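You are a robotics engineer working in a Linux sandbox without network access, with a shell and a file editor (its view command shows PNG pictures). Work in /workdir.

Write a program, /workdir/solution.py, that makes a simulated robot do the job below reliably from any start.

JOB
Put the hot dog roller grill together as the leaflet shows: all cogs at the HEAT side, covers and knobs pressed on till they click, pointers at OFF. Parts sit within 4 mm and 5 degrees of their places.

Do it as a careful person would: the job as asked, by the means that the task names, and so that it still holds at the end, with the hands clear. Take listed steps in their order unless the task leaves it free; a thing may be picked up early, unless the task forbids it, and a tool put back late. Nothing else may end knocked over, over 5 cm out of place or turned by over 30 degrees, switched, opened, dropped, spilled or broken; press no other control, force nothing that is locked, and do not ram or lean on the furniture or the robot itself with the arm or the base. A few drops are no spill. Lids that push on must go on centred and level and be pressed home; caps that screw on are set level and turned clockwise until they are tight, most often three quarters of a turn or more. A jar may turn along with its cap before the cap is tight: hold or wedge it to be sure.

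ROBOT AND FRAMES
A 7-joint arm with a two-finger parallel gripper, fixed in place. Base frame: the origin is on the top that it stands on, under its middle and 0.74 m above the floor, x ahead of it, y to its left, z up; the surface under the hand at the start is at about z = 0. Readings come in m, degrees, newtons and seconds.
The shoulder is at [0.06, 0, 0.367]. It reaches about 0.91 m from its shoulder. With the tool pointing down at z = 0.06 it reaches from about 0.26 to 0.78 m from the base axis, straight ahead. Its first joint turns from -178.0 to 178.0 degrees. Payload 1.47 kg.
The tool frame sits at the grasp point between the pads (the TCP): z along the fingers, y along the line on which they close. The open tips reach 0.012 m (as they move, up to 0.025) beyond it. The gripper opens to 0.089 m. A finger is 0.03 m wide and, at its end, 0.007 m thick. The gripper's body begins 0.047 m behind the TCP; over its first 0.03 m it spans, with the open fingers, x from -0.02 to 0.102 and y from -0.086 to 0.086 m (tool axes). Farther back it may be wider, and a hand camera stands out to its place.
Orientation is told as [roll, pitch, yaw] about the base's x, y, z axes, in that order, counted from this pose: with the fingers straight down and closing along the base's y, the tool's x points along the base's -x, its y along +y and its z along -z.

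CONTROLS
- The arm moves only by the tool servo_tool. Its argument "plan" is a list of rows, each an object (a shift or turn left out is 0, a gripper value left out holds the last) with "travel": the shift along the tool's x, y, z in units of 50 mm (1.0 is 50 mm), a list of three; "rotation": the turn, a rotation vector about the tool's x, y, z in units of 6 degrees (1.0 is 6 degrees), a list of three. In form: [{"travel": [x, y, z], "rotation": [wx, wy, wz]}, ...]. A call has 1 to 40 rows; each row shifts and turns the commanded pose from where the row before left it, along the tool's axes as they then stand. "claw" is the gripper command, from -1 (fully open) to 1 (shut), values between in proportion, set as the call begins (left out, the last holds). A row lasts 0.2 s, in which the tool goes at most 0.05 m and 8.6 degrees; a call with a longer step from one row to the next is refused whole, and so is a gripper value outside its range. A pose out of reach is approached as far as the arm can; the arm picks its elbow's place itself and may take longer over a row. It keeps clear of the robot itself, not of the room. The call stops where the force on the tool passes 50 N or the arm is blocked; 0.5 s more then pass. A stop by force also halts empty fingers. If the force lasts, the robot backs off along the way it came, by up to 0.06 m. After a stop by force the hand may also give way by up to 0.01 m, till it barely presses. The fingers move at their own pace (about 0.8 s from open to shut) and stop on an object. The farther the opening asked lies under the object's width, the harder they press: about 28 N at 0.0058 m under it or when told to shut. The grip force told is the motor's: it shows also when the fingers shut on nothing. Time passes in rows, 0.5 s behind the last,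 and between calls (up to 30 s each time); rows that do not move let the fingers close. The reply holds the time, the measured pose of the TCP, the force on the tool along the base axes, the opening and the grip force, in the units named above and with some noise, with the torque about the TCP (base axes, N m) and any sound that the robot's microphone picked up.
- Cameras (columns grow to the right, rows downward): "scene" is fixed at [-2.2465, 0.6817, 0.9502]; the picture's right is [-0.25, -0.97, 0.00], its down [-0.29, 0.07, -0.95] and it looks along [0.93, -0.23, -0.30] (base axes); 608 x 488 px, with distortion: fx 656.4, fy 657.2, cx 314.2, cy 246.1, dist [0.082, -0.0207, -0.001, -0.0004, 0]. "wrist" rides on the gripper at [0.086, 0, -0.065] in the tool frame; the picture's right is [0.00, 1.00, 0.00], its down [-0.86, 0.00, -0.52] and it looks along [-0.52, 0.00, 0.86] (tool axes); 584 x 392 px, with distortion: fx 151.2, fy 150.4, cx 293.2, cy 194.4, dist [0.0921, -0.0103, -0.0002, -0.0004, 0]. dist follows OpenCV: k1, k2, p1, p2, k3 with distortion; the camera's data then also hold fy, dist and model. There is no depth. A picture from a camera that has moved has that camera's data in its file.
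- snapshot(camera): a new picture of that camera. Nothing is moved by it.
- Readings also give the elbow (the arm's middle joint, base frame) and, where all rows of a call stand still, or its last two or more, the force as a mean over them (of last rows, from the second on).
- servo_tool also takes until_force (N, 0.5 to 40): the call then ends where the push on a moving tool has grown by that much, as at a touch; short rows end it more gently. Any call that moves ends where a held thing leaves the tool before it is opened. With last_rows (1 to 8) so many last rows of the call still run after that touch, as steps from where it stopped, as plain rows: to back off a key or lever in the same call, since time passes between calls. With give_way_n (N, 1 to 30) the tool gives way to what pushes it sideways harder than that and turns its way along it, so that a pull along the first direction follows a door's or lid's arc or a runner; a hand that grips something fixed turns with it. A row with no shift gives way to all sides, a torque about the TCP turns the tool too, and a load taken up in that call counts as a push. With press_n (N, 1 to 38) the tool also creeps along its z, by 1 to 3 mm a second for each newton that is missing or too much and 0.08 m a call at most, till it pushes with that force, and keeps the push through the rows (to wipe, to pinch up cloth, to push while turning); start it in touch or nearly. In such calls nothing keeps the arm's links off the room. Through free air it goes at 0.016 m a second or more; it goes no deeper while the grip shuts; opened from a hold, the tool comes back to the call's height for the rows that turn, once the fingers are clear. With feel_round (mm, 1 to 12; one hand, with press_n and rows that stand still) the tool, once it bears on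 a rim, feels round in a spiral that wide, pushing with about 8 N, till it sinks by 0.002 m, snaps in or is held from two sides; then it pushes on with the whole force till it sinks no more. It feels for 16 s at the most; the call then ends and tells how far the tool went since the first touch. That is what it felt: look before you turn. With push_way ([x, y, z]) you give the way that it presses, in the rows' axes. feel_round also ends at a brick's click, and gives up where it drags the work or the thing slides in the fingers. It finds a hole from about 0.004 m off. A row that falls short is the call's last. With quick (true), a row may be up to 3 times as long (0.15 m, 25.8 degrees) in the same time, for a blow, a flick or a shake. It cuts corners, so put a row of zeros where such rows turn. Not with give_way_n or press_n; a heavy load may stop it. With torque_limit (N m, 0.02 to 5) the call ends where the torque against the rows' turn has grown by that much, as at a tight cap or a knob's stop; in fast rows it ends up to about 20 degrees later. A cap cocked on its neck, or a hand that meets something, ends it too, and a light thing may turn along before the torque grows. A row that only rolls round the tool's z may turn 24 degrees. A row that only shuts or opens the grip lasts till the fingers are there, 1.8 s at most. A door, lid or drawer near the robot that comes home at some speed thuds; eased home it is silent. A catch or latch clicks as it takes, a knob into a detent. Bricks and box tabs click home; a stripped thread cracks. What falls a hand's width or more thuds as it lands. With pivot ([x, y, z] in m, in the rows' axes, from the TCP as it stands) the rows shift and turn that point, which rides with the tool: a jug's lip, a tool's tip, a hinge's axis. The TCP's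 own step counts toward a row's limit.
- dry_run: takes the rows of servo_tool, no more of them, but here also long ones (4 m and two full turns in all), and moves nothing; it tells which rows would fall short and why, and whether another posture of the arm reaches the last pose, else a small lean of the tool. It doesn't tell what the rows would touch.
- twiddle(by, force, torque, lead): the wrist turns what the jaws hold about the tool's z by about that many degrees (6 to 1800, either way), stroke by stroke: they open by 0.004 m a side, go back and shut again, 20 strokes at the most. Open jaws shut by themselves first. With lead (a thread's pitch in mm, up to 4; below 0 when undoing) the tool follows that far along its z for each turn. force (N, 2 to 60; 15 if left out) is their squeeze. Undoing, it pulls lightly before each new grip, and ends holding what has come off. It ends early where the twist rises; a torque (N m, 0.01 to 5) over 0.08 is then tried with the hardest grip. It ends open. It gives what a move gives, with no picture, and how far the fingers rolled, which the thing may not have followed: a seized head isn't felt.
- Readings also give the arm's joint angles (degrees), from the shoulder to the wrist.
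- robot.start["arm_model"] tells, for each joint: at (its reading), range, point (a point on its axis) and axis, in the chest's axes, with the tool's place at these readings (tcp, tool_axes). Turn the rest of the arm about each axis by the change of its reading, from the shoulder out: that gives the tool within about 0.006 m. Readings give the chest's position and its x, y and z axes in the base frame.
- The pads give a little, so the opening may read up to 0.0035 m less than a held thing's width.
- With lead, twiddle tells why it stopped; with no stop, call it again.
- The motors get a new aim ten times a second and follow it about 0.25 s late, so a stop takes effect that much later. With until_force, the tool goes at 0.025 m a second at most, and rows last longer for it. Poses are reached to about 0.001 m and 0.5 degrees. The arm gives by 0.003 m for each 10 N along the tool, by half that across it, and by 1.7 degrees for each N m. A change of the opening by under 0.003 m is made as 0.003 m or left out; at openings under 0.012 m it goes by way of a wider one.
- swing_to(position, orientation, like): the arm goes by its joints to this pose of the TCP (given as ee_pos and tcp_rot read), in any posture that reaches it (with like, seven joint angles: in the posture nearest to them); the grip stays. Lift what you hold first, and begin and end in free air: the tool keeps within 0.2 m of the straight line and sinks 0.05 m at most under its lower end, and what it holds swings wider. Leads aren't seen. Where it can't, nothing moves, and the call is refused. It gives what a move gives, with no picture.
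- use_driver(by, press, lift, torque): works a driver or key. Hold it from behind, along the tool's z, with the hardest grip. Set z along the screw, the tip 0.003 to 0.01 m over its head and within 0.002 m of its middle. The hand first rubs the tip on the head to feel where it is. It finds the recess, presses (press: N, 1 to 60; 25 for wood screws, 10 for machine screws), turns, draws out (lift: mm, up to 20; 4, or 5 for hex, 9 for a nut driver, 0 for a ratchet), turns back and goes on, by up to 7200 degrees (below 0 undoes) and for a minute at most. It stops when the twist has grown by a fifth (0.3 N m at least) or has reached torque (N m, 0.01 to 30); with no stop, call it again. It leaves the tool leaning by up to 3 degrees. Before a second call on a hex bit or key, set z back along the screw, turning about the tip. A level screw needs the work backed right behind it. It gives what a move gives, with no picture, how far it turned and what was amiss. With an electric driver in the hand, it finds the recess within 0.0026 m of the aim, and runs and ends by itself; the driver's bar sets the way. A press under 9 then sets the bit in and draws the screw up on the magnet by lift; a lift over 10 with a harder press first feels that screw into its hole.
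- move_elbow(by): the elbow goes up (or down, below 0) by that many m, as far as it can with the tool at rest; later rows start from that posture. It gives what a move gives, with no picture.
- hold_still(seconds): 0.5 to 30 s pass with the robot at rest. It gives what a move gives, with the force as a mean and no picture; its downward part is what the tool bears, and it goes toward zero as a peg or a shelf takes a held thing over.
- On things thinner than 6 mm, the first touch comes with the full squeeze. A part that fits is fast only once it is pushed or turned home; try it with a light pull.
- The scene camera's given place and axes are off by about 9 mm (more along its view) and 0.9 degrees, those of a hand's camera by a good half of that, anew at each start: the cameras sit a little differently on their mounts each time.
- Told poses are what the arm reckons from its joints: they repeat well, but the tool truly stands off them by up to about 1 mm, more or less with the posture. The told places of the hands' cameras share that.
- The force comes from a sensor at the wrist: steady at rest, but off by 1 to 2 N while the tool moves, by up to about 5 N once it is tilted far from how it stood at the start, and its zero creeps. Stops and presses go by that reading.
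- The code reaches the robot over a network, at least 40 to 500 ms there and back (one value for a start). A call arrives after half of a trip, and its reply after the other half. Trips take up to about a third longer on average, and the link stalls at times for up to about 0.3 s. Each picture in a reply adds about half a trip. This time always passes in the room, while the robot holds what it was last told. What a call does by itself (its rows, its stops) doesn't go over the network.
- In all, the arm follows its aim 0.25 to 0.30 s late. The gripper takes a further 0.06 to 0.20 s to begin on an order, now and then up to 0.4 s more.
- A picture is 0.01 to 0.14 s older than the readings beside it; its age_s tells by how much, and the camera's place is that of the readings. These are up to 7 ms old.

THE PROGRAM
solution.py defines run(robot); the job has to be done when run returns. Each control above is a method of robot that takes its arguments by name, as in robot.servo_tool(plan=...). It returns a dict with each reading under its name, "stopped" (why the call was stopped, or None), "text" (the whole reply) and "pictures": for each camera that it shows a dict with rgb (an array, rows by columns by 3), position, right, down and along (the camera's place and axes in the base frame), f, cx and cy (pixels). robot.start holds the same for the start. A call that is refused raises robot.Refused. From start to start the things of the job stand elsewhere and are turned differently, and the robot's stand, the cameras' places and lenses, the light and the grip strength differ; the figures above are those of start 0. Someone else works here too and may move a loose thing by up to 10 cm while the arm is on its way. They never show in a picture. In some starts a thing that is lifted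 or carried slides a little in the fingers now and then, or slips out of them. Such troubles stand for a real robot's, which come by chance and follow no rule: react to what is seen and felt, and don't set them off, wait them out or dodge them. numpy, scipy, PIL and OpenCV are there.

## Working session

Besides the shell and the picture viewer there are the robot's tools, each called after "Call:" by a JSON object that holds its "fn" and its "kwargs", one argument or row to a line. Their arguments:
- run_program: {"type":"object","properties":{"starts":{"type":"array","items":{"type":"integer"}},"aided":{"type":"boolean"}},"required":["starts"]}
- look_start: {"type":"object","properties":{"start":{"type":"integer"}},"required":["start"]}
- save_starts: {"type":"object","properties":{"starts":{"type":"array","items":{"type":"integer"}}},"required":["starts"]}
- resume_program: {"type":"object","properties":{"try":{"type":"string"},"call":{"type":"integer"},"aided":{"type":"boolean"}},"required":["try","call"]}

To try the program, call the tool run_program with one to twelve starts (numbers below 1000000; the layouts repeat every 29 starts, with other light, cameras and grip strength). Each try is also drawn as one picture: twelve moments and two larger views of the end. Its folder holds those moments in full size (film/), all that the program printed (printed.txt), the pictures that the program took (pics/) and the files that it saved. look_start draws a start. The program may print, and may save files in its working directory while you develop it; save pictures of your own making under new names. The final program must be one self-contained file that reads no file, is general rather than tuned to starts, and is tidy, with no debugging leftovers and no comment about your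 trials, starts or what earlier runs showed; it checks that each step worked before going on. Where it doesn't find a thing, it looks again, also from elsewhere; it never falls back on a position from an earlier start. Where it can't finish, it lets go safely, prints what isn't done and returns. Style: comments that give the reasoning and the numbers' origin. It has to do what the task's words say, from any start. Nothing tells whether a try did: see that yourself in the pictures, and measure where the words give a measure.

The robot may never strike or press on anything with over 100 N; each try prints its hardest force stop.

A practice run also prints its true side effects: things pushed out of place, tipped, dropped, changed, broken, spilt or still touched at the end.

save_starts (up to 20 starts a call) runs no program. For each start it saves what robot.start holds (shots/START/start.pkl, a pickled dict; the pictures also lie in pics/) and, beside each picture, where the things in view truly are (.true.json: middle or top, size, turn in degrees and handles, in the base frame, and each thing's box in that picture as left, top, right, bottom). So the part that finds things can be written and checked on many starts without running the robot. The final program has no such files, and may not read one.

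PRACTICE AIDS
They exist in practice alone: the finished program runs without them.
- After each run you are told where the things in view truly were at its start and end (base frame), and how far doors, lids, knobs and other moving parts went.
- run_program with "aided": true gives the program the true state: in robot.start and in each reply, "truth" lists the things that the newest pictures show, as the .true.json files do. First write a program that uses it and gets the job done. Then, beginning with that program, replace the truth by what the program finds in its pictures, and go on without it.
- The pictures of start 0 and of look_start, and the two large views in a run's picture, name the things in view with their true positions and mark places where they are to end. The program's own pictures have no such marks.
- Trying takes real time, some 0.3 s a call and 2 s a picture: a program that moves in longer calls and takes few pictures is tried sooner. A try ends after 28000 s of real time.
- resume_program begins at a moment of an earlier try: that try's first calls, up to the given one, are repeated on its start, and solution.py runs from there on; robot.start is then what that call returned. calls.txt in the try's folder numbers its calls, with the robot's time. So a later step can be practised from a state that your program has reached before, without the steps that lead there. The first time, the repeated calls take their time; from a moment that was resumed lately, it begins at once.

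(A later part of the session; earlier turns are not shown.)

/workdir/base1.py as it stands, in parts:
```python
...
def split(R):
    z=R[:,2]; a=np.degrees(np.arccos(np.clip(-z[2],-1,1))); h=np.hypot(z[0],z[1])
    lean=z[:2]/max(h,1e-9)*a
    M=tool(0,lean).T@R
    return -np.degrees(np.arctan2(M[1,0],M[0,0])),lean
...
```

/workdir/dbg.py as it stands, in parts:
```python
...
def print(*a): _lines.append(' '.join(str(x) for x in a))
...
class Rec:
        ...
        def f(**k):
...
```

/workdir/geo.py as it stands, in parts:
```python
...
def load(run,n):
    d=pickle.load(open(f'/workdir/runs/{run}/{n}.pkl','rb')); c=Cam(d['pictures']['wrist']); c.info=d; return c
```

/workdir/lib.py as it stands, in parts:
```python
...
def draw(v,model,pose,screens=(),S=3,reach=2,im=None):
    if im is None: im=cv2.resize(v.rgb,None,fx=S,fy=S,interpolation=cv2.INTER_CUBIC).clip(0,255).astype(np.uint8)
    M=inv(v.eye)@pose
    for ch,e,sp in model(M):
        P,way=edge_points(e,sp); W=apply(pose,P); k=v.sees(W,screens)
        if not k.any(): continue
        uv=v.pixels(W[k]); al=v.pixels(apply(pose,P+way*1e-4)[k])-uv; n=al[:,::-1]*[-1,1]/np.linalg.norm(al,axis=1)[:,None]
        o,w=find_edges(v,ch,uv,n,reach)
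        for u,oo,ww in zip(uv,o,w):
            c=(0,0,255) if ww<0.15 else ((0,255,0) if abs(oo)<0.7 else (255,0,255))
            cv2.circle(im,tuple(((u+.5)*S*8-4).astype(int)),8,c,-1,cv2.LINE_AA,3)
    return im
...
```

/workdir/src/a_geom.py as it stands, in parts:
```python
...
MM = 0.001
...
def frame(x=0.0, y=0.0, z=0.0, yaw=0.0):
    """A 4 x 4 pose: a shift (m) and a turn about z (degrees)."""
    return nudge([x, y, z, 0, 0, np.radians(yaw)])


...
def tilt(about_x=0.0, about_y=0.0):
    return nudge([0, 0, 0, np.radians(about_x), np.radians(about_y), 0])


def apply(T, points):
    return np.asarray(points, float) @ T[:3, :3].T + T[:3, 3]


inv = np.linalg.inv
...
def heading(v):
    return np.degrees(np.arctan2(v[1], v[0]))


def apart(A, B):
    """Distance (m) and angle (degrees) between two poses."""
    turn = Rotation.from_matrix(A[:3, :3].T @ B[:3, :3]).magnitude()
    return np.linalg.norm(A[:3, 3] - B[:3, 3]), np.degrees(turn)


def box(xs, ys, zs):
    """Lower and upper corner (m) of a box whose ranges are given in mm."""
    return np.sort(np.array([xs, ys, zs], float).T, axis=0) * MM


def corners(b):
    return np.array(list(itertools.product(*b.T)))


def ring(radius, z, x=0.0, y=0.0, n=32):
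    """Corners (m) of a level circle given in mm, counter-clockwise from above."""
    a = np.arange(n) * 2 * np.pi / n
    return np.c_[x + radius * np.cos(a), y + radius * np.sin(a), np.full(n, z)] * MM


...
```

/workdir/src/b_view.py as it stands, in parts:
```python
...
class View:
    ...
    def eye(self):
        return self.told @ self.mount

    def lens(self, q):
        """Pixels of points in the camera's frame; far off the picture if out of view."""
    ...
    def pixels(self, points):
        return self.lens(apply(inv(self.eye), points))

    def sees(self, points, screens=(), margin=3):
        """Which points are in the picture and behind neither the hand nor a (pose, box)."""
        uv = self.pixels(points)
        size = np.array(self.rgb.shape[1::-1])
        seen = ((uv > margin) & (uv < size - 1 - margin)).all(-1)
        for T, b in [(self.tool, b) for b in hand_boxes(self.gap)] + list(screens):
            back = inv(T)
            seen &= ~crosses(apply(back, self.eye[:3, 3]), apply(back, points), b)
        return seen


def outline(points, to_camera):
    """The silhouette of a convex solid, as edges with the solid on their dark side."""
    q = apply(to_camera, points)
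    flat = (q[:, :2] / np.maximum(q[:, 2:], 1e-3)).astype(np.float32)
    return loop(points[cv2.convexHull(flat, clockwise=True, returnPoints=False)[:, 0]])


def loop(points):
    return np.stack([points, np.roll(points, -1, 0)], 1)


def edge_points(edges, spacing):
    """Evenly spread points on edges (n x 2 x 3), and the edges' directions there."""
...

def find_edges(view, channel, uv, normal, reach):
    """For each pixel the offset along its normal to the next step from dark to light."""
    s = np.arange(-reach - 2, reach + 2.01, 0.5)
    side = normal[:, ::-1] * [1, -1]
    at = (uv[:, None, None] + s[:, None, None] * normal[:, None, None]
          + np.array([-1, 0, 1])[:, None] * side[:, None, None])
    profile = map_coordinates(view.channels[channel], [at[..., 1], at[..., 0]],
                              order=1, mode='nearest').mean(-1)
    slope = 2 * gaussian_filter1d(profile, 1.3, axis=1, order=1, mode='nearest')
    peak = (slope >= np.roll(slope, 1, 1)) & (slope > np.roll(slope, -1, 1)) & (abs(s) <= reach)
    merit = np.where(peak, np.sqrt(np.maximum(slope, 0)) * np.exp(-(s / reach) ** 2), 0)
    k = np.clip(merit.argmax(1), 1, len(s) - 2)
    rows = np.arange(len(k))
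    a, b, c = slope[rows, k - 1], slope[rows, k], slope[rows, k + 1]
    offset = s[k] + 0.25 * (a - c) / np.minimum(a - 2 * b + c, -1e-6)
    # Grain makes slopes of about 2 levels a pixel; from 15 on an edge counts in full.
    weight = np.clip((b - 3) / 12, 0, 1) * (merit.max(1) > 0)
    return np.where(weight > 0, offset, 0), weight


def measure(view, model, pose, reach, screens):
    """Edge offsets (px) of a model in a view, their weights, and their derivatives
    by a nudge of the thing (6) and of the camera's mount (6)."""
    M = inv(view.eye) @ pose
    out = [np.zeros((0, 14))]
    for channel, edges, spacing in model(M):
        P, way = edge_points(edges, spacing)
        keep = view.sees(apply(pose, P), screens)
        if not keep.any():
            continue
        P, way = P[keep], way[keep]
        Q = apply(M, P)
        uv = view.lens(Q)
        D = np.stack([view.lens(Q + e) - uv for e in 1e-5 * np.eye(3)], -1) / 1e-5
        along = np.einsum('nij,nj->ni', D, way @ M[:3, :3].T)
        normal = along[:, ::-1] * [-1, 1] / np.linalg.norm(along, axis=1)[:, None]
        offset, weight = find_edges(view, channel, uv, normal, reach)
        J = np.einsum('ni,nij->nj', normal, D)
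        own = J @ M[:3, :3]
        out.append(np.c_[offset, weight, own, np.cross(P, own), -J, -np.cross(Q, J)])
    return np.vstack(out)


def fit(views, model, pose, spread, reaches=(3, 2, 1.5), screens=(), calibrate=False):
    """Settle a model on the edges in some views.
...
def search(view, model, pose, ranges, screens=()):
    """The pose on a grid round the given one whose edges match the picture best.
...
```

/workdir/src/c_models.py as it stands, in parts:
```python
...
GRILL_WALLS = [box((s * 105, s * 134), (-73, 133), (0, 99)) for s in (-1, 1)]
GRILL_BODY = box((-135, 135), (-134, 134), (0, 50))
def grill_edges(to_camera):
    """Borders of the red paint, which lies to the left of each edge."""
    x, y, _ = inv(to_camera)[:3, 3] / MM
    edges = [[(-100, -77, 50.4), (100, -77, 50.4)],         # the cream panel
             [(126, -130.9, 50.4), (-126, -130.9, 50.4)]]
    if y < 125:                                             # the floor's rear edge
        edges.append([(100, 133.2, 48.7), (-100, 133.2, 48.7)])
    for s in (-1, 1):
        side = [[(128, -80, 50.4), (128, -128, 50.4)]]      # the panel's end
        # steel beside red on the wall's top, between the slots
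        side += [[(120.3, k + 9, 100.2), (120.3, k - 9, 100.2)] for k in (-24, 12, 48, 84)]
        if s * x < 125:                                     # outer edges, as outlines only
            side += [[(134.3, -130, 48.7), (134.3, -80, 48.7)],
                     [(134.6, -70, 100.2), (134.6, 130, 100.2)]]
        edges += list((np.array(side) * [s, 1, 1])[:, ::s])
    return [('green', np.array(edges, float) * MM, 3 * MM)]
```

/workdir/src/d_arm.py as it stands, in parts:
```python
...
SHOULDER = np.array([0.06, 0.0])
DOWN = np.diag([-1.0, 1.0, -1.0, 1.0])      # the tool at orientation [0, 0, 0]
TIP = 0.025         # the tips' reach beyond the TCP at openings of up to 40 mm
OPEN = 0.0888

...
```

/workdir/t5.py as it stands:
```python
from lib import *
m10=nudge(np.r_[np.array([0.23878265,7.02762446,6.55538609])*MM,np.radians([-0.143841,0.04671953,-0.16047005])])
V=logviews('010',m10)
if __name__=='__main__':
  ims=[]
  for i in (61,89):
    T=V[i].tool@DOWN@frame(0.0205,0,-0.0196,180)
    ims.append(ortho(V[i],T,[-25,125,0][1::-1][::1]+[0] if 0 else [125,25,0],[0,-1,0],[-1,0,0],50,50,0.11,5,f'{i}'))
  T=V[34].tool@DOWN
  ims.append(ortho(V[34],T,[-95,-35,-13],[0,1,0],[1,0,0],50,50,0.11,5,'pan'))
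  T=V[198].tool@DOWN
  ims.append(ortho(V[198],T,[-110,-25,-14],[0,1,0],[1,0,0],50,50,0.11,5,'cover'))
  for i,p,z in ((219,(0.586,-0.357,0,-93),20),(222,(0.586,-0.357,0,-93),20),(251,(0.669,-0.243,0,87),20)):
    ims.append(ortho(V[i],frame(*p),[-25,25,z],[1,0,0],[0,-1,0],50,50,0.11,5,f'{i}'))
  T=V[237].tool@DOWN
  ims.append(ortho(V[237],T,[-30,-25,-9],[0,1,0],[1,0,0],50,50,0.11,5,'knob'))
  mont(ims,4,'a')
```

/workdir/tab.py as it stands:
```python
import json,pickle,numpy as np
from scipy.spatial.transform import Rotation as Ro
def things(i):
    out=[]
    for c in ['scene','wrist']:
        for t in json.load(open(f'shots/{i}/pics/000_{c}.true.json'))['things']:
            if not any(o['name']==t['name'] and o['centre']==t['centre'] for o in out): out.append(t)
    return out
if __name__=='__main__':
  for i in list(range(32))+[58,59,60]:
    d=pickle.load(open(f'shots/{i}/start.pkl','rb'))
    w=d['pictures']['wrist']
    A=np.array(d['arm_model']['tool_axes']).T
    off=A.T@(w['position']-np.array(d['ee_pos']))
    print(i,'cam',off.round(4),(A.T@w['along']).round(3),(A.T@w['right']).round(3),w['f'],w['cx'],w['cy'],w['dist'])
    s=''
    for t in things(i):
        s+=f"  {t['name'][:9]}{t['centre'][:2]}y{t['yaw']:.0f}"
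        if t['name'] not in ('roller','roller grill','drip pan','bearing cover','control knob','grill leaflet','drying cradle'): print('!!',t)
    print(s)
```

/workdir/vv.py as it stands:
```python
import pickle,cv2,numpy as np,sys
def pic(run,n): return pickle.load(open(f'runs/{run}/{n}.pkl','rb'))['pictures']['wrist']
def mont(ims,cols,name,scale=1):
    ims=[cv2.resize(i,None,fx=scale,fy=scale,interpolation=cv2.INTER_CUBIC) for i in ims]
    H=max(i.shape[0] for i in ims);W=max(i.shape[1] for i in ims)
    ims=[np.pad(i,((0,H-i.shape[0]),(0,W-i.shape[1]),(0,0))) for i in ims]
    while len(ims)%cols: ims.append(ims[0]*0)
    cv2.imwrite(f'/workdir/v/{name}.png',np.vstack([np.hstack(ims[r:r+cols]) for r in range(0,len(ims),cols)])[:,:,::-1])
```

View /workdir/v/a.png

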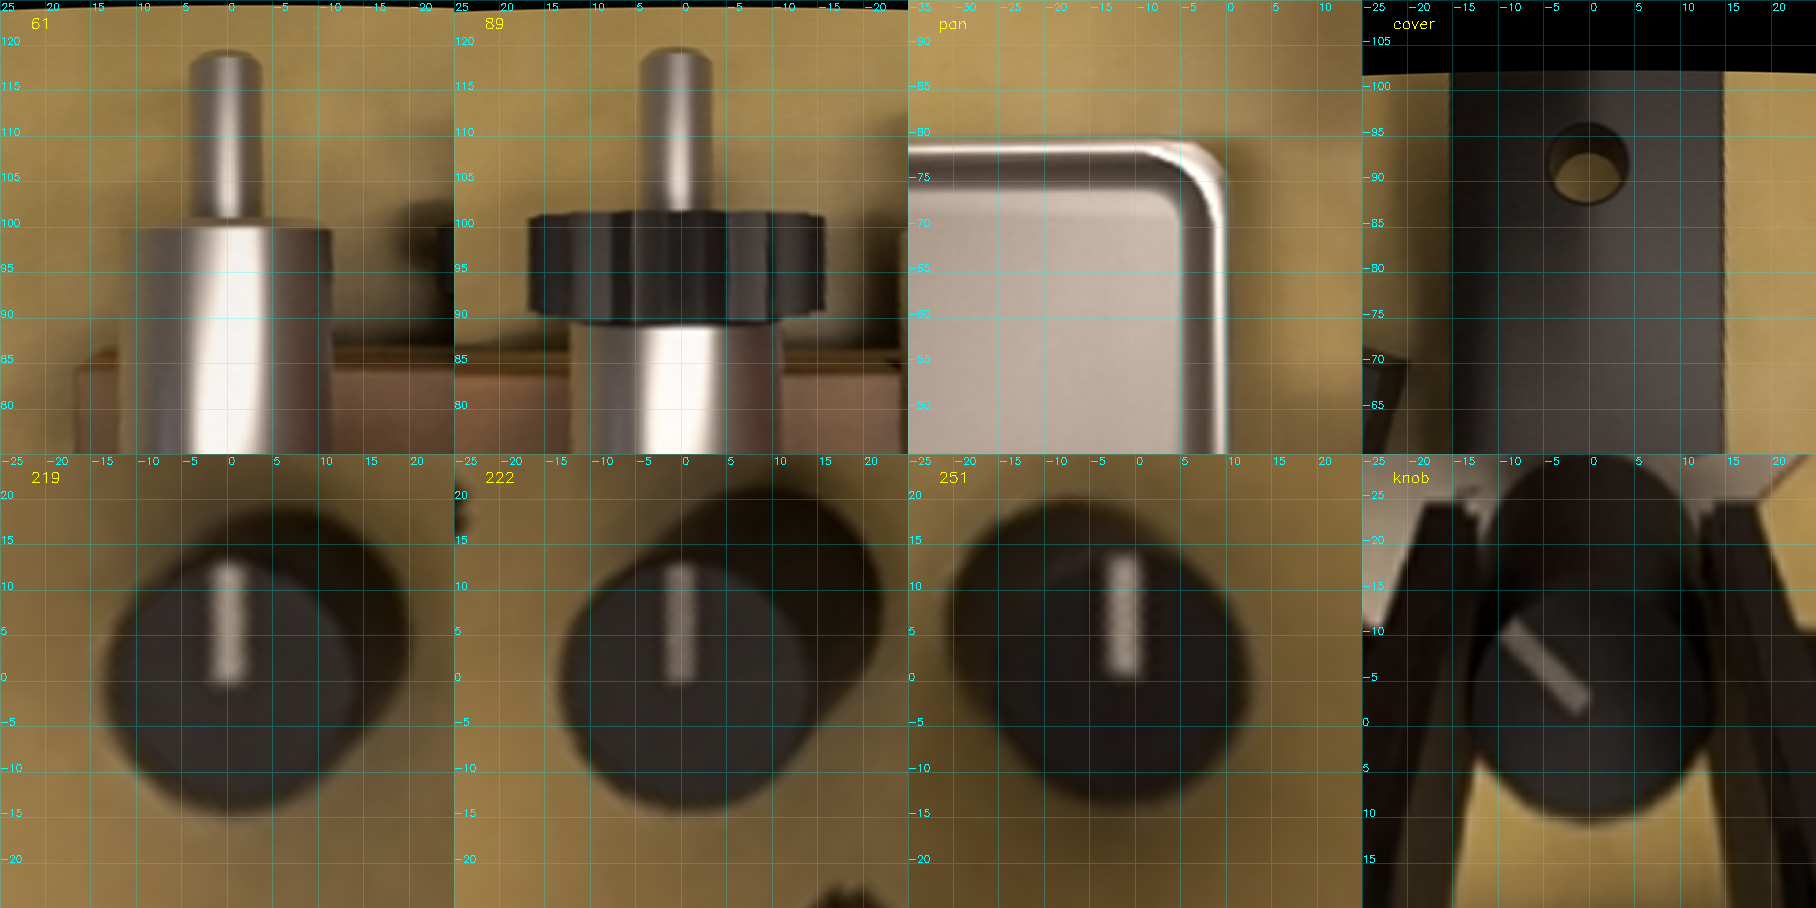

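```bash
cd /workdir; cat > t6.py <<'E'
from lib import *
from tab import things
def rect(t,h=None):
    s=np.array(t['size'][:2])/2; g=np.array([(a*s[0],b*s[1],0) for a in np.linspace(-1,1,21) for b in np.linspace(-1,1,21)])
    return apply(frame(*t['centre'][:2],0,t['yaw']),g)
def d2(P,T,lo,hi):
    q=apply(inv(T),P)[:,:2]; e=np.maximum(np.array(lo)-q,q-np.array(hi)); return (np.linalg.norm(np.maximum(e,0),axis=1)+np.minimum(e.max(1),0)).min()*1000
for i in list(range(32)):
    d=pickle.load(open(f'shots/{i}/start.pkl','rb')); im=d['pictures']['wrist']['rgb'].astype(float)+8
    a=np.log(im[...,0]/im[...,1]); b=np.log(im[...,1]/im[...,2]); m=(b>0.4)&(a<0.45)
    hb=im[360:385,250:340].reshape(-1,3).mean(0)
    T=things(i); L=[t for t in T if 'leaflet' in t['name']][0]; Gt=[t for t in T if 'roller grill' in t['name']][0]
    s=f"{i:2d} a{np.median(a[m]):.2f} b{np.percentile(b[m],[5,50,95]).round(2)} R{np.median(im[...,0][m]):.0f} "
    if i<29:
      for nm,TT,lo,hi in (('plate',np.eye(4),(-.135,-.133),(.133,.213)),('leaf',frame(*L['centre'][:2],0,L['yaw']),(-.21,-.096),(.21,.096)),('grill',frame(*Gt['centre'][:2],0,Gt['yaw']),(-.135,-.134),(.135,.134))):
        v=sorted((d2(rect(t),TT,lo,hi),t['name'].split()[-1]) for t in T if t['name'] not in('grill leaflet','drying cradle','roller grill'))
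        s+=f" {nm}: "+' '.join(f'{n[:3]}{x:.0f}' for x,n in v[:2])
    print(s)
E
python3 t6.py
```

```text
 0 a0.20 b[0.43 0.56 0.61] R183  plate: rol10 rol22 leaf: rol23 rol27 grill: rol32 pan33Traceback (most recent call last):
  File "/workdir/t6.py", line 12, in <module>
    T=things(i); L=[t for t in T if 'leaflet' in t['name']][0]; Gt=[t for t in T if 'roller grill' in t['name']][0]
                   ~~~~~~~~~~~~~~~~~~~~~~~~~~~~~~~~~~~~~~~~^^^
IndexError: list index out of range
```

```bash
cd /workdir; sed -i "s/L=\[t for t in T if 'leaflet' in t\['name'\]\]\[0\]/L=([t for t in T if 'leaflet' in t['name']]+[dict(centre=(5,5),yaw=0)])[0]/" t6.py; python3 t6.py
```

```text
 0 a0.20 b[0.43 0.56 0.61] R183  plate: rol10 rol22 leaf: rol23 rol27 grill: rol32 pan33
 1 a0.18 b[0.45 0.54 0.6 ] R153  plate: rol-4 rol7 leaf: rol6447 rol6489 grill: pan17 rol34
 2 a0.19 b[0.42 0.52 0.55] R181  plate: rol-25 rol-10 leaf: cov22 rol54 grill: cov22 cov36
 3 a0.19 b[0.42 0.54 0.58] R161  plate: rol2 rol6 leaf: cov58 rol79 grill: cov24 pan59
 4 a0.17 b[0.43 0.63 0.69] R149  plate: pan-12 rol156 leaf: cov41 cov60 grill: pan33 rol45
 5 a0.22 b[0.41 0.49 0.55] R182  plate: rol-4 rol2 leaf: cov36 cov89 grill: pan23 cov43
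 6 a0.10 b[0.42 0.49 0.52] R159  plate: pan26 rol50 leaf: rol51 rol52 grill: rol37 cov44
 7 a0.16 b[0.41 0.46 0.5 ] R194  plate: rol-33 rol-9 leaf: rol6484 rol6498 grill: rol31 rol73
 8 a0.14 b[0.41 0.46 0.53] R167  plate: rol14 rol32 leaf: rol42 cov88 grill: cov34 rol35
 9 a0.18 b[0.42 0.53 0.61] R174  plate: rol2 rol12 leaf: cov61 rol68 grill: rol24 cov29
10 a0.18 b[0.43 0.53 0.59] R164  plate: rol-23 rol-13 leaf: rol36 rol37 grill: rol23 pan26
11 a0.19 b[0.43 0.54 0.62] R155  plate: pan-25 kno165 leaf: cov21 cov84 grill: pan28 rol45
12 a0.16 b[0.41 0.46 0.53] R214  plate: pan-22 rol80 leaf: rol90 cov92 grill: cov16 pan28
13 a0.14 b[0.44 0.5  0.55] R180  plate: pan-3 rol88 leaf: cov32 cov88 grill: rol30 rol78
14 a0.21 b[0.46 0.56 0.61] R170  plate: pan-3 kno94 leaf: cov34 cov112 grill: rol39 pan50
15 a0.14 b[0.42 0.49 0.53] R135  plate: pan6 kno84 leaf: cov67 cov95 grill: cov33 rol35
16 a0.33 b[0.46 0.57 0.65] R232  plate: pan7 kno127 leaf: rol6126 rol6169 grill: cov23 pan29
17 a0.18 b[0.44 0.53 0.61] R173  plate: rol2 pan40 leaf: rol6301 rol6336 grill: rol34 cov51
18 a0.15 b[0.43 0.52 0.56] R175  plate: pan4 kno132 leaf: cov51 cov67 grill: cov29 rol45
19 a0.16 b[0.44 0.52 0.6 ] R177  plate: pan62 rol76 leaf: rol6243 rol6272 grill: rol46 cov66
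20 a0.13 b[0.42 0.5  0.55] R164  plate: rol-22 rol-1 leaf: rol30 cov49 grill: pan30 cov53
21 a0.14 b[0.42 0.49 0.54] R163  plate: rol-6 rol8 leaf: cov68 rol83 grill: pan29 rol38
22 a0.13 b[0.42 0.51 0.56] R168  plate: rol70 rol70 leaf: rol30 cov30 grill: rol22 cov54
23 a0.19 b[0.43 0.53 0.56] R185  plate: rol-1 rol8 leaf: rol29 rol33 grill: pan44 rol47
24 a0.21 b[0.44 0.54 0.61] R176  plate: rol-38 rol-25 leaf: cov6329 rol6408 grill: rol36 pan47
25 a0.15 b[0.43 0.51 0.58] R165  plate: rol-33 rol-18 leaf: cov18 rol77 grill: rol28 cov57
26 a0.13 b[0.41 0.48 0.55] R158  plate: rol75 rol90 leaf: cov20 rol67 grill: pan48 rol64
27 a0.06 b[0.41 0.44 0.49] R181  plate: rol-3 rol18 leaf: cov24 rol60 grill: cov21 rol28
28 a0.20 b[0.44 0.58 0.63] R168  plate: rol17 rol18 leaf: cov19 cov72 grill: rol31 cov62
29 a0.15 b[0.43 0.52 0.56] R208 
30 a0.17 b[0.41 0.47 0.55] R154 
31 a0.16 b[0.44 0.52 0.59] R177 
```

```bash
cd /workdir; python3 - <<'E'
s=open('src/b_view.py').read()
s=s.replace('''    M = inv(view.eye) @ pose
    out = [np.zeros((0, 14))]
    for channel, edges, spacing in model(M):
        P, way = edge_points(edges, spacing)
        keep = view.sees(apply(pose, P), screens)
        if not keep.any():
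            continue
        P, way = P[keep], way[keep]
        Q = apply(M, P)
        uv = view.lens(Q)
        D = np.stack([view.lens(Q + e) - uv for e in 1e-5 * np.eye(3)], -1) / 1e-5
        along = np.einsum('nij,nj->ni', D, way @ M[:3, :3].T)
        normal = along[:, ::-1] * [-1, 1] / np.linalg.norm(along, axis=1)[:, None]
        offset, weight = find_edges(view, channel, uv, normal, reach)
        J = np.einsum('ni,nij->nj', normal, D)
''','''    M = inv(view.eye) @ pose
    out = [np.zeros((0, 14))]
    for channel, P, normal in visible_edges(view, model, pose, screens):
        Q = apply(M, P)
        uv = view.lens(Q)
        offset, weight = find_edges(view, channel, uv, normal, reach)
        J = np.stack([((view.lens(Q + e) - uv) * normal).sum(1)
                      for e in 1e-5 * np.eye(3)], -1) / 1e-5
''')
s=s.replace('''def find_edges(view''','''def visible_edges(view, model, pose, screens):
    """For each group of a model's edges its channel, the points that the view shows
    (in the model's frame) and their normals in the picture, from dark to light.

    A model maps the pose in the camera's frame to groups of (channel, edges,
    spacing of the points, boxes of its own that can hide them).
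    """
    M = inv(view.eye) @ pose
    for channel, edges, spacing, own in model(M):
        P, way = edge_points(edges, spacing)
        keep = view.sees(apply(pose, P), [(pose, b) for b in own] + list(screens))
        if keep.any():
            P, way = P[keep], way[keep]
            along = view.lens(apply(M, P + 1e-5 * way)) - view.lens(apply(M, P))
            yield channel, P, along[:, ::-1] * [-1, 1] / np.linalg.norm(along, axis=1)[:, None]


def find_edges(view''')
s=s.replace('''    for channel, edges, spacing in model(M):
        P, way = edge_points(edges, 2 * spacing)
        keep = view.sees(apply(pose, P), screens)
        if not keep.any():
            continue
        P, way = P[keep], way[keep]
        along = view.lens(apply(M, P + 1e-4 * way)) - view.lens(apply(M, P))
        normal = along[:, ::-1] * [-1, 1] / np.linalg.norm(along, axis=1)[:, None]
''','''    for channel, P, normal in visible_edges(view, model, pose, screens):
        P, normal = P[::2], normal[::2]
''')
s+='''

# ---------------------------------------------------------------- maps of the table

def ramp(value, zero, one):
    return np.clip((value - zero) / (one - zero), 0, 1)


def hues(view):
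    """Log ratios red to green and green to blue; shade and exposure leave them alone."""
    logs = np.log(cv2.GaussianBlur(view.rgb, (0, 0), 0.7) + 8)
    return logs[..., 0] - logs[..., 1], logs[..., 1] - logs[..., 2]


def table_hue(views):
    """The hue of the table in this light: that of the yellowest fifth of the pixels."""
    a, b = np.hstack([np.reshape(hues(v), (2, -1)) for v in views])
    yellow = b - abs(a - 0.15)
    most = yellow > np.percentile(yellow, 80)
    return np.median(a[most]), np.median(b[most])


class Ground:
    """A square map of a level plane, merged from views. Each cell tells from 0 to 1:
    solid (no view shows the table there), red, and dark."""

    def __init__(self, views, hue, middle, half, z=0.014, cell=0.004, screens=()):
        s = np.arange(-half, half, cell)
        self.cell, self.origin = cell, np.asarray(middle[:2]) - half
        x, y = np.meshgrid(middle[0] + s, middle[1] + s, indexing='ij')
        self.points = np.dstack([x, y, np.full_like(x, z)])
        self.solid = np.ones(x.shape, np.float32)
        sums = np.zeros(x.shape + (3,), np.float32)
        for view in views:
            uv = view.pixels(self.points).astype(np.float32)
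            seen = uv[..., 0] > 0
            seen[seen] = view.sees(self.points[seen], screens)
            classes = cv2.remap(self.classify(view, hue), uv[..., 0], uv[..., 1],
                                cv2.INTER_LINEAR)
            self.solid = np.where(seen, np.minimum(self.solid, classes[..., 0]), self.solid)
            # Near views are the sharpest and the least slanted.
            weight = seen / np.linalg.norm(self.points - view.eye[:3, 3], axis=-1) ** 4
            sums += weight[..., None] * np.dstack([np.ones_like(x), classes[..., 1:]])
        self.seen = sums[..., 0] > 0
        self.red, self.dark = (sums[..., 1:] / np.maximum(sums[..., :1], 1e-6)).transpose(2, 0, 1)

    @staticmethod
    def classify(view, hue):
        # Grey things lie about 0.42 under the table in green to blue, the paint more
        # than 0.6 over it in red to green. Shadows keep 40 % of the table's brightness.
        a, b = hues(view)
        yellow = ramp(b - hue[1], -0.3, -0.15) * ramp(a - hue[0], 0.45, 0.25)
        bright = view.channels['red'] / np.average(view.channels['red'], weights=yellow + 1e-6)
        return np.dstack([1 - yellow * ramp(bright, 0.22, 0.35), ramp(a - hue[0], 0.25, 0.6),
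                          ramp(bright, 0.6, 0.35)]).astype(np.float32)

    def read(self, layer, points):
        cells = (np.asarray(points)[..., :2] - self.origin) / self.cell
        return map_coordinates(layer, np.moveaxis(cells, -1, 0), order=1, mode='nearest')

    def match(self, layer, length, width, yaws, count):
        """The best places (x, y, yaw) for a rectangle (m) that is filled in a layer
        and has free table round it."""
        n = int((np.hypot(length, width) / 2 + 0.025) / self.cell)
        offsets = np.dstack([*np.mgrid[-n:n + 1, -n:n + 1], np.zeros((2 * n + 1,) * 2)]) * self.cell

        def outside(points, T):
            return (abs(apply(inv(T), points)[..., :2]) - [length / 2, width / 2]).max(-1)

        inner, outer = (np.where(self.seen, m, 0.5).astype(np.float32) for m in (layer, self.solid))
        scores = []
        for yaw in yaws:
            d = outside(offsets, frame(yaw=yaw))
            core, band = 1.0 * (d < -0.003), 1.0 * ((d > 0.006) & (d < 0.018))
            scores.append(cv2.filter2D(inner, -1, core / core.sum())
                          - 0.8 * cv2.filter2D(outer, -1, band / band.sum()))
        best, which = np.max(scores, 0), np.argmax(scores, 0)
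        places = []
        while len(places) < count and best.max() > 0.25:
            at = np.unravel_index(best.argmax(), best.shape)
            places.append((*self.points[at][:2], yaws[which[at]]))
            best[outside(self.points, frame(*places[-1][:2], 0, places[-1][2])) < 0.01] = 0
        return places
'''
open('src/b_view.py','w').write(s)
s=open('src/c_models.py').read()
s=s.replace("3 * MM)]","3 * MM, GRILL_WALLS)]")
s+='''

# ---------------------------------------------------------------- the parts
# A part's frame has its origin in the middle of its underside (a roller's on its
# axis) and x along its length (a knob's along its pointer, a roller's away from its cog).

DOWN = np.diag([-1.0, 1.0, -1.0, 1.0])      # the tool at orientation [0, 0, 0]
TIP = 0.025         # the tips' reach beyond the TCP at openings of up to 40 mm


def pinch(x, y, z, pitch):
    """The tool with its tips at a point (mm), closing along y, its camera toward -x.
    A pitch (degrees) above 0 raises the camera."""
    return frame(x * MM, y * MM, z * MM) @ tilt(about_y=pitch) @ frame(z=TIP) @ DOWN


def corner_drop(pitch):
    """How much lower (mm) a pitch brings the corner of a 30 mm wide finger."""
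    return 15 * abs(np.sin(np.radians(pitch)))


def along_x(radius, x0, x1):
    """Corners of a cylinder (mm) round the x axis."""
    return np.vstack([ring(radius, x, n=24) for x in (x0, x1)])[:, [2, 0, 1]]


class Part:
    """What all kinds of parts share. Each kind gives:
    size        its footprint (m), and bulk, a box round it;
    rest        the height of its origin where it lies loose;
    width       what the fingers hold, and opening, how far they open for it;
    grasps()    (tool pose in its frame, cost, whether it can be put in like that);
    likenesses  turns after which it looks the same;
    edges(M)    its model for fit().
    """
    rest = 0.0
    black = False
    likenesses = [np.eye(4)]

    def layer(self, ground):
        return ground.solid * (ground.dark if self.black else 1 - ground.red)

    def guesses(self, pose, view):
        """Full poses for a footprint that was found on a map."""
        return [pose]


class Pan(Part):
    name = 'drip pan'
    size, bulk = (0.16, 0.16), box((-80, 80), (-80, 80), (0, 18))
    yaws = np.arange(0, 90, 5)
    width, opening = 0.003, 0.024
    likenesses = [frame(yaw=a) for a in (0, 90, 180, 270)]
    # The outside of the wall mirrors its surroundings, so the rim makes the outline.
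    rim = np.vstack([ring(9, 18, 71 * sx, 71 * sy, n=16)[4 * k + np.arange(5) - 16]
                     for k, (sx, sy) in enumerate([(1, 1), (-1, 1), (-1, -1), (1, -1)])])

    def edges(self, to_camera):
        return [('warmth', loop(self.rim), 3 * MM, [])]

    def grasps(self):
        # By the middle of a wall, with the tips just higher than the 4 mm guides.
        return [(like @ frame(0, 0.0785, 0, spin) @ pinch(0, 0, 5.5 + corner_drop(pitch), pitch),
                 abs(pitch) / 10, True)
                for like in self.likenesses for spin in (0, 180) for pitch in (0, -12, 12)]


class Roller(Part):
    name = 'roller'
    size, bulk = (0.2, 0.023), box((-119, 119), (-13, 13), (-13, 13))
    yaws = np.arange(0, 180, 4)
    rest = 0.02             # 14 mm on the table, 24 mm in the cradle
    width, opening = 0.023, 0.036
    likenesses = [tilt(about_x=a) for a in range(-24, 25, 6)]
    barrel, cog = along_x(11.5, -90, 100), along_x(15.3, -101, -90)
    axles = [along_x(4, 100, 118.6), along_x(4, -118.6, -101)]
    barrel_box, cog_box = box((-89, 99), (-10, 10), (-10, 10)), box((-103, -88), (-13, 13), (-13, 13))

    def edges(self, to_camera):
        groups = [('warmth', outline(self.barrel, to_camera), 3 * MM, [self.cog_box]),
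                  ('red', outline(self.cog, to_camera), 1.5 * MM, [self.barrel_box])]
        roots = [box((-103, 102), (-11, 11), (-11, 11))]
        return groups + [('warmth', outline(a, to_camera), 1.5 * MM, roots) for a in self.axles]

    def layer(self, ground):
        return super().layer(ground) * (1 - 0.5 * ground.dark)

    def guesses(self, pose, view):
        """The cog is at the darker end."""
        ends = [view.read('red', apply(pose, ring(4, 10, x, n=8))).mean() for x in (-95, 95)]
        return [pose @ frame(yaw=a) for a in ((0, 180) if ends[0] < ends[1] else (180, 0))]

    def grasps(self):
        # 22 mm off the middle, which brings the axle's end into the camera's view.
        return [(frame(yaw=spin) @ tilt(about_x=roll) @ pinch(-22, 0, -6, pitch),
                 abs(pitch) / 8 + abs(roll) / 12, True)
                for spin in (0, 180) for roll in (0, -6, 6, -12, 12) for pitch in (0, 12, 24)]


class Cover(Part):
    name = 'bearing cover'
    size, bulk = (0.208, 0.03), box((-104, 104), (-15, 15), (0, 16))
    yaws = np.arange(0, 180, 4)
    black = True
    width, opening = 0.03, 0.044
    likenesses = [np.eye(4), frame(yaw=180)]
    holes = np.vstack([loop(ring(4.4, 16, x, n=16)) for x in (-92, 92)])

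    def edges(self, to_camera):
        return [('red', outline(corners(self.bulk), to_camera), 3 * MM, []),
                ('red', self.holes, 3 * MM, [])]

    def grasps(self):
        # The tips stay 5 mm over its underside, clear of the cogs. Held near an end or
        # with leaning pads it can only be brought nearer, to be taken anew.
        out = []
        for like, pitch in itertools.product(self.likenesses, (0, 10, 20, 30)):
            if pitch < 30:
                out.append((like @ pinch(-14, 0, 5 + corner_drop(pitch), pitch), pitch / 10, True))
            out += [(like @ pinch(x, 0, 2 + corner_drop(pitch), pitch), abs(x) / 40, False)
                    for x in (-50, 0, 50)]
        for like, roll, x in itertools.product(self.likenesses, (-24, -14, 14, 24), (-50, 0, 50)):
            lift = 0.002 + self.opening / 2 * abs(np.sin(np.radians(roll)))
            out.append((like @ frame(z=lift) @ tilt(about_x=roll) @ pinch(x, 0, 0, 0),
                        abs(roll) / 4 + abs(x) / 40, False))
        return out


class Knob(Part):
    name = 'control knob'
    size, bulk = (0.028, 0.028), box((-16, 16), (-16, 16), (0, 20))
    yaws = np.array([0])
    black = True
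    width, opening = 0.03, 0.044
    body = np.vstack([ring(15.5, 0), ring(13.7, 20)])
    # The pointer is lighter than what is round it, so its edges run clockwise.
    pointer = loop(np.array([(0, 1.6, 20), (13, 1.6, 20), (13, -1.6, 20), (0, -1.6, 20)]) * MM)

    def edges(self, to_camera):
        return [('red', outline(self.body, to_camera), 2 * MM, []),
                ('red', self.pointer, 2 * MM, [])]

    def guesses(self, pose, view):
        """The pointer lies along the lightest ray on the top."""
        rays = np.array([ring(r, 20, n=72) for r in (5, 7, 9, 11)])
        return [pose @ frame(yaw=5 * view.read('red', apply(pose, rays)).mean(0).argmax())]

    def grasps(self):
        return [(frame(yaw=spin) @ pinch(0, 0, 2.5 + corner_drop(pitch), pitch), abs(pitch) / 12, True)
                for spin in range(0, 360, 15) for pitch in (0, -6, -12, -16, -20, 10, 20, 30)]


PAN, ROLLER, COVER, KNOB = Pan(), Roller(), Cover(), Knob()


def detect(kind, views, ground, screens=()):
    """Poses of the parts of a kind that lie on a map, the best fit first."""
    found = []
    for x, y, yaw in ground.match(kind.layer(ground), *kind.size, kind.yaws, 12):
        pose = frame(x, y, kind.rest, yaw)
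        marks = apply(pose, corners(kind.bulk))
        near = sorted(views, key=lambda v: np.linalg.norm(v.eye[:3, 3] - pose[:3, 3])
                      / (0.01 + v.sees(marks, screens).mean()))[:3]
        pose = search(near[0], kind.edges, pose, {0: (8, 2), 1: (6, 2), 5: (3, 1.5)}, screens)
        spread = (5, 5, 8 if kind.rest else 0, 0, 0, 5)
        fits = [fit(near, kind.edges, guess, spread, screens=screens)
                for guess in kind.guesses(pose, near[0])]
        found.append(max(fits, key=lambda f: f[1]))
    return sorted(found, key=lambda f: -f[1])
'''
open('src/c_models.py','w').write(s)
s=open('src/b_view.py').read()
s=s.replace('''    def sees(self''','''    def read(self, channel, points):
        uv = self.pixels(points)
        return map_coordinates(self.channels[channel], [uv[..., 1], uv[..., 0]], order=1)

    def sees(self''')
open('src/b_view.py','w').write(s)
s=open('src/d_arm.py').read()
s=s.replace('''DOWN = np.diag([-1.0, 1.0, -1.0, 1.0])      # the tool at orientation [0, 0, 0]
TIP = 0.025         # the tips' reach beyond the TCP at openings of up to 40 mm
''','')
open('src/d_arm.py','w').write(s)
s=open('lib.py').read()
a=s.index('    M=inv(v.eye)@pose'); b=s.index('        o,w=find_edges')
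s=s[:a]+'''    for ch,P,n in visible_edges(v,model,pose,screens):
        uv=v.pixels(apply(pose,P))
'''+s[b:]
s+='''
def tpose(t):
    k={'drip pan':PAN,'roller':ROLLER,'bearing cover':COVER,'control knob':KNOB}.get(t['name'])
    return k,frame(*t['centre'][:2],t['centre'][2] if k is ROLLER else t['foot_top_z'][0],t['yaw']+(90 if k in(COVER,KNOB) else 0))
def gmap(g): return (np.dstack([g.solid*(1-0.6*g.dark),g.solid*(1-g.red)*(1-0.6*g.dark),g.solid*(1-g.red)])*np.where(g.seen,255,90)[...,None]).astype(np.uint8)[::-1,::-1]
'''
open('lib.py','w').write(s)
E
cat > t7.py <<'E'
from t5 import *
import time
S=[V[i] for i in (3,6,9,12,15,18,21)]
hue=table_hue(S); print(hue)
G=frame(0.42070008,0.04625826,0,-49.769)
scr=[(G,b) for b in GRILL_WALLS+[GRILL_BODY]]
t=time.time(); g=Ground(S,hue,(0.35,0),0.8,screens=scr); print(time.time()-t)
T={}
for v in S:
    for x in v.truth: T[(x['name'],tuple(x['centre']))]=x
T=[tpose(x) for x in T.values()]
for k in (PAN,ROLLER,COVER,KNOB):
    t=time.time(); F=detect(k,S,g,scr); print(k.name,round(time.time()-t,1))
    for p,sh in F:
        q=min([q for kk,q in T if kk is k],key=lambda q:apart(p,q)[0])
        print('  ',p[:3,3].round(3),round(sh,2),((inv(q)@p)[:3,3]*1000).round(1),round(heading((inv(q)@p)[:,0]),1))
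mont([gmap(g)],1,'a',2.2)
E
python3 t7.py
```

```text
(np.float32(0.18941641), np.float32(0.53351974))
1.0988273620605469
drip pan 0.8
   [ 0.51  -0.218  0.   ] 0.99 [ 1.7 -0.2  0. ] 90.5
   [0.49  0.317 0.   ] 0.26 [-421.3  328.2    0. ] 96.5
   [ 0.231 -0.476  0.   ] 0.14 [  20.  -379.8    0. ] 95.2
   [0.609 0.206 0.   ] 0.14 [-260.   348.5    0. ] 97.9
   [0.676 0.135 0.   ] 0.14 [-162.2  354.2    0. ] 97.2
   [ 0.433 -0.677  0.   ] 0.11 [ 303.7 -354.2    0. ] 95.2
   [0.148 0.693 0.   ] 0.11 [-929.2  308.8    0. ] 94.6
   [0.042 0.586 0.   ] 0.1 [-916.   158.3    0. ] 95.1
   [ 0.368 -0.613  0.   ] 0.09 [ 213.4 -362.5    0. ] 95.3
   [0.973 0.251 0.   ] 0.09 [-60.2 656.    0. ] 74.9
   [-0.018  0.094  0.   ] 0.04 [-577.4 -204.     0. ] 50.0
   [-0.119  0.28   0.   ] 0.02 [-784.5 -161.3    0. ] 83.5
roller 2.3
   [0.226 0.284 0.024] 0.86 [-1.2 -1.5  0.1] -0.1
   [0.251 0.244 0.024] 0.76 [-0.3 -2.1  0.3] -0.1
   [0.201 0.323 0.025] 0.71 [1.3 1.6 0.5] -0.2
   [ 0.461 -0.617  0.009] 0.35 [278.2 794.9 -15.1] -77.1
   [ 0.566 -0.18   0.016] 0.31 [-41.9 480.   -8.4] 98.3
   [ 0.461 -0.171  0.02 ] 0.28 [ 42.3 416.3  -4.3] 8.6
   [0.626 0.094 0.008] 0.26 [-237.9  279.1  -16.4] -75.4
   [ 0.447 -0.25   0.014] 0.25 [ 96.  476.   -9.8] -81.3
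   [0.461 0.253 0.005] 0.21 [-182.2   57.   -19.1] 104.2
   [ 0.544 -0.279  0.013] 0.21 [ 29.  552.2 -11.3] 8.9
   [0.446 0.37  0.017] 0.16 [231.6   1.1  -6.9] 14.6
   [0.736 0.103 0.02 ] 0.07 [-336.1  330.2   -4.2] 13.3
bearing cover 1.4
   [ 0.689 -0.138  0.   ] 0.95 [-1.5 -0.7  0. ] 0.3
   [ 0.842 -0.097  0.   ] 0.95 [-0.8 -0.   0. ] 179.9
   [ 0.482 -0.069  0.   ] 0.85 [194.2  93.4   0. ] -97.2
   [ 0.766 -0.211  0.   ] 0.44 [-108.    -1.3    0. ] 0.3
   [0.173 0.641 0.   ] 0.42 [ 910.5 -202.8    0. ] -90.7
   [0.066 0.534 0.   ] 0.4 [912.9 -50.8   0. ] -91.2
   [ 0.311 -0.011  0.   ] 0.38 [358.3 170.3   0. ] -7.0
   [ 0.752 -0.147  0.   ] 0.37 [-54.  -37.9   0. ] -106.8
   [-0.205  0.142  0.   ] 0.26 [835.1 418.7   0. ] -32.6
   [0.036 0.073 0.   ] 0.09 [613.8 301.2   0. ] -42.5
   [ 0.955 -0.17   0.   ] 0.0 [-61.8 120.    0. ] -157.0
   [0.323 0.117 0.   ] 0.0 [438.   70.5   0. ] -96.5
control knob 0.5
   [ 0.623 -0.075  0.   ] 0.43 [  54.7 -165.3    0. ] -132.0
   [ 0.752 -0.198  0.   ] 0.42 [-80.5 -48.8   0. ] 134.7
   [ 0.916 -0.053  0.   ] 0.4 [-237.1 -202.7    0. ] -150.5
   [ 0.763 -0.142  0.   ] 0.37 [ -88.8 -106.2    0. ] 124.9
   [ 0.67 -0.12  0.  ] 0.33 [   5.5 -122.8    0. ] -129.7
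   [ 0.718 -0.166  0.   ] 0.3 [-45.3 -79.1   0. ] -118.6
   [ 0.692 -0.141  0.   ] 0.3 [ -17.7 -102.8    0. ] 21.0
   [ 0.865 -0.083  0.   ] 0.29 [-187.1 -170.2    0. ] 66.9
   [0.035 0.284 0.   ] 0.27 [ 660.4 -492.8    0. ] -129.1
   [ 0.835 -0.1    0.   ] 0.26 [-158.6 -151.3    0. ] 120.0
   [ 0.791 -0.126  0.   ] 0.25 [-115.6 -123.7    0. ] 126.7
   [ 0.816 -0.111  0.   ] 0.24 [-139.6 -139.2    0. ] 123.3
```

View /workdir/v/a.png

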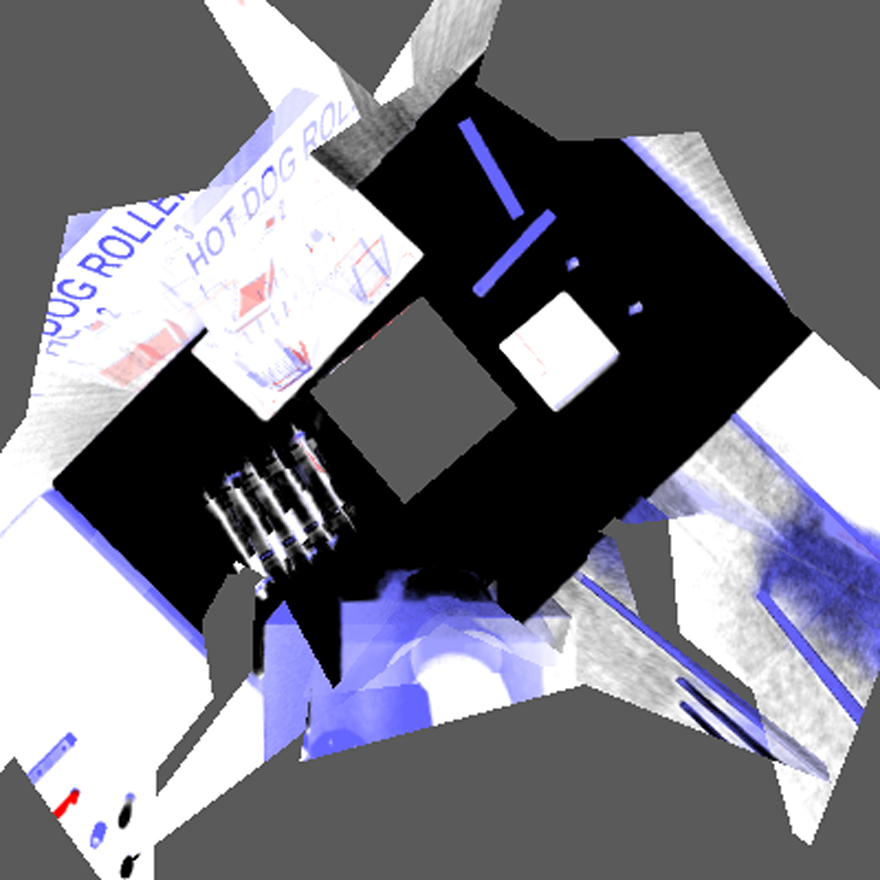

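```bash
cd /workdir; python3 - <<'E'
s=open('src/b_view.py').read()
a=s.index('class Ground:'); b=s.index('    @staticmethod\n    def classify')
s=s[:a]+'''class Ground:
    """A square map of a level plane, merged from views. Each cell tells from 0 to 1
    how solid (unlike the table), red and dark it looks, and whether any view shows
    bare table there."""

    def __init__(self, views, hue, middle, half, z=0.014, cell=0.004, screens=()):
        s = np.arange(-half, half, cell)
        self.cell, self.origin = cell, np.asarray(middle[:2]) - half
        x, y = np.meshgrid(middle[0] + s, middle[1] + s, indexing='ij')
        self.points = np.dstack([x, y, np.full_like(x, z)])
        self.bare = np.zeros(x.shape, bool)
        total, sums = np.zeros(x.shape), np.zeros((3,) + x.shape)
        for view in views:
            uv = view.pixels(self.points).astype(np.float32)
            seen = uv[..., 0] > 0
            seen[seen] = view.sees(self.points[seen], screens)
            classes = cv2.remap(self.classify(view, hue), uv[..., 0], uv[..., 1],
                                cv2.INTER_LINEAR).transpose(2, 0, 1)
            self.bare |= seen & (classes[0] < 0.3)
            # Near views are the sharpest and the least slanted.
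            weight = seen / np.linalg.norm(self.points - view.eye[:3, 3], axis=-1) ** 8
            total += weight
            sums += weight * classes
        self.seen = total > 0
        self.solid, self.red, self.dark = sums / np.maximum(total, 1e-9)

'''+s[b:]
s=s.replace('''    def match(self, layer, length, width, yaws, count):
        """The best places (x, y, yaw) for a rectangle (m) that is filled in a layer
        and has free table round it."""''','''    def match(self, layer, length, width, yaws, count):
        """The best places (x, y, yaw) for a rectangle (m) that is filled in a layer,
        with that layer empty round it."""''')
s=s.replace('''        inner, outer = (np.where(self.seen, m, 0.5).astype(np.float32) for m in (layer, self.solid))
''','''        layer = np.where(self.seen, layer, 0.3).astype(np.float32)
''')
s=s.replace('''            core, band = 1.0 * (d < -0.003), 1.0 * ((d > 0.006) & (d < 0.018))
            scores.append(cv2.filter2D(inner, -1, core / core.sum())
                          - 0.8 * cv2.filter2D(outer, -1, band / band.sum()))
''','''            core, band = 1.0 * (d < -0.003), 1.0 * ((d > 0.005) & (d < 0.018))
            scores.append(cv2.filter2D(layer, -1, core / core.sum() - band / band.sum()))
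''')
s=s.replace("best.max() > 0.25","best.max() > 0.15")
open('src/b_view.py','w').write(s)
s=open('src/c_models.py').read()
s=s.replace('''    for x, y, yaw in ground.match(kind.layer(ground), *kind.size, kind.yaws, 12):
        pose = frame(x, y, kind.rest, yaw)
        marks = apply(pose, corners(kind.bulk))
        near = sorted(views, key=lambda v: np.linalg.norm(v.eye[:3, 3] - pose[:3, 3])
                      / (0.01 + v.sees(marks, screens).mean()))[:3]
''','''    for x, y, yaw in ground.match(kind.layer(ground), *kind.size, kind.yaws, 12):
        pose = frame(x, y, kind.rest, yaw)
        marks = apply(pose, filled(kind.bulk, 0.02))
        near = sorted((v for v in views if v.sees(marks, screens).mean() > 0.55),
                      key=lambda v: np.linalg.norm(v.eye[:3, 3] - pose[:3, 3]))[:3]
        if not near:
            continue
''')
s=s.replace('''    def grasps(self):
        return [(frame(yaw=spin) @ pinch(0, 0, 2.5''','''    def layer(self, ground):
        """Dark patches that are no longer than a knob seen at a slant."""
        dark = ground.dark.astype(np.float32)
        n = int(0.07 / ground.cell)
        y, x = np.mgrid[-n:n + 1, -n:n + 1] / n
        lines = [(abs(x * np.sin(a) - y * np.cos(a)) < 0.6 / n) & (np.hypot(x, y) < 0.5)
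                 for a in np.arange(12) * np.pi / 12]
        long = [cv2.morphologyEx(dark, cv2.MORPH_OPEN, k.astype(np.uint8)) for k in lines]
        return dark - np.max(long, 0)

    def grasps(self):
        return [(frame(yaw=spin) @ pinch(0, 0, 2.5''')
open('src/c_models.py','w').write(s)
s=open('src/a_geom.py').read()
s=s.replace('''def ring(''','''def filled(b, spacing):
    """A grid of points through a box, its faces included."""
    return np.array(list(itertools.product(
        *[np.linspace(lo, hi, int((hi - lo) / spacing) + 2) for lo, hi in b.T])))


def ring(''')
open('src/a_geom.py','w').write(s)
E
sed -i 's/for p,sh in F:/for p,sh in F[:7 if k is ROLLER else 4]:/' t7.py; python3 t7.py
```

```text
(np.float32(0.18941641), np.float32(0.53351974))
1.0674593448638916
drip pan 0.6
   [ 0.51  -0.218  0.   ] 0.99 [ 1.5 -0.4  0. ] 90.5
   [0.229 0.316 0.   ] 0.44 [-588.6  127.9    0. ] 81.8
   [0.597 0.214 0.   ] 0.21 [-273.8  344.5    0. ] 96.1
   [0.387 0.69  0.   ] 0.15 [-773.6  489.7    0. ] 97.1
roller 1.7
   [0.276 0.204 0.022] 0.79 [ 0.5  1.  -1.9] -0.1
   [0.201 0.323 0.025] 0.74 [1.  1.8 0.9] -0.1
   [0.176 0.363 0.023] 0.7 [-1.9 -2.3 -1.1] 0.0
   [0.229 0.286 0.025] 0.52 [ 2.1 -1.8  0.9] -0.2
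   [0.262 0.254 0.031] 0.4 [14.8  0.1  7. ] 1.3
   [ 0.468 -0.624  0.009] 0.37 [275.9 804.6 -15. ] -77.1
   [ 0.554 -0.166  0.017] 0.31 [-38.9 462.2  -7.3] 98.4
bearing cover 0.9
   [ 0.689 -0.138  0.   ] 0.95 [-1.5 -0.7  0. ] 0.3
   [ 0.842 -0.097  0.   ] 0.94 [-0.8 -0.   0. ] 180.0
   [-0.101 -0.517  0.   ] 0.73 [303.4 820.7   0. ] -85.1
   [-0.023 -0.42   0.   ] 0.68 [313.9 697.2   0. ] -85.1
control knob 0.4
   [ 0.669 -0.244  0.   ] 0.97 [-0.5  1.   0. ] -7.0
   [ 0.587 -0.359  0.   ] 0.89 [ 1.6 -1.7  0. ] 4.8
   [0.781 0.507 0.   ] 0.55 [ -72.3 -755.3    0. ] -124.3
   [0.175 0.274 0.   ] 0.45 [ 520.9 -490.2    0. ] 175.8
```

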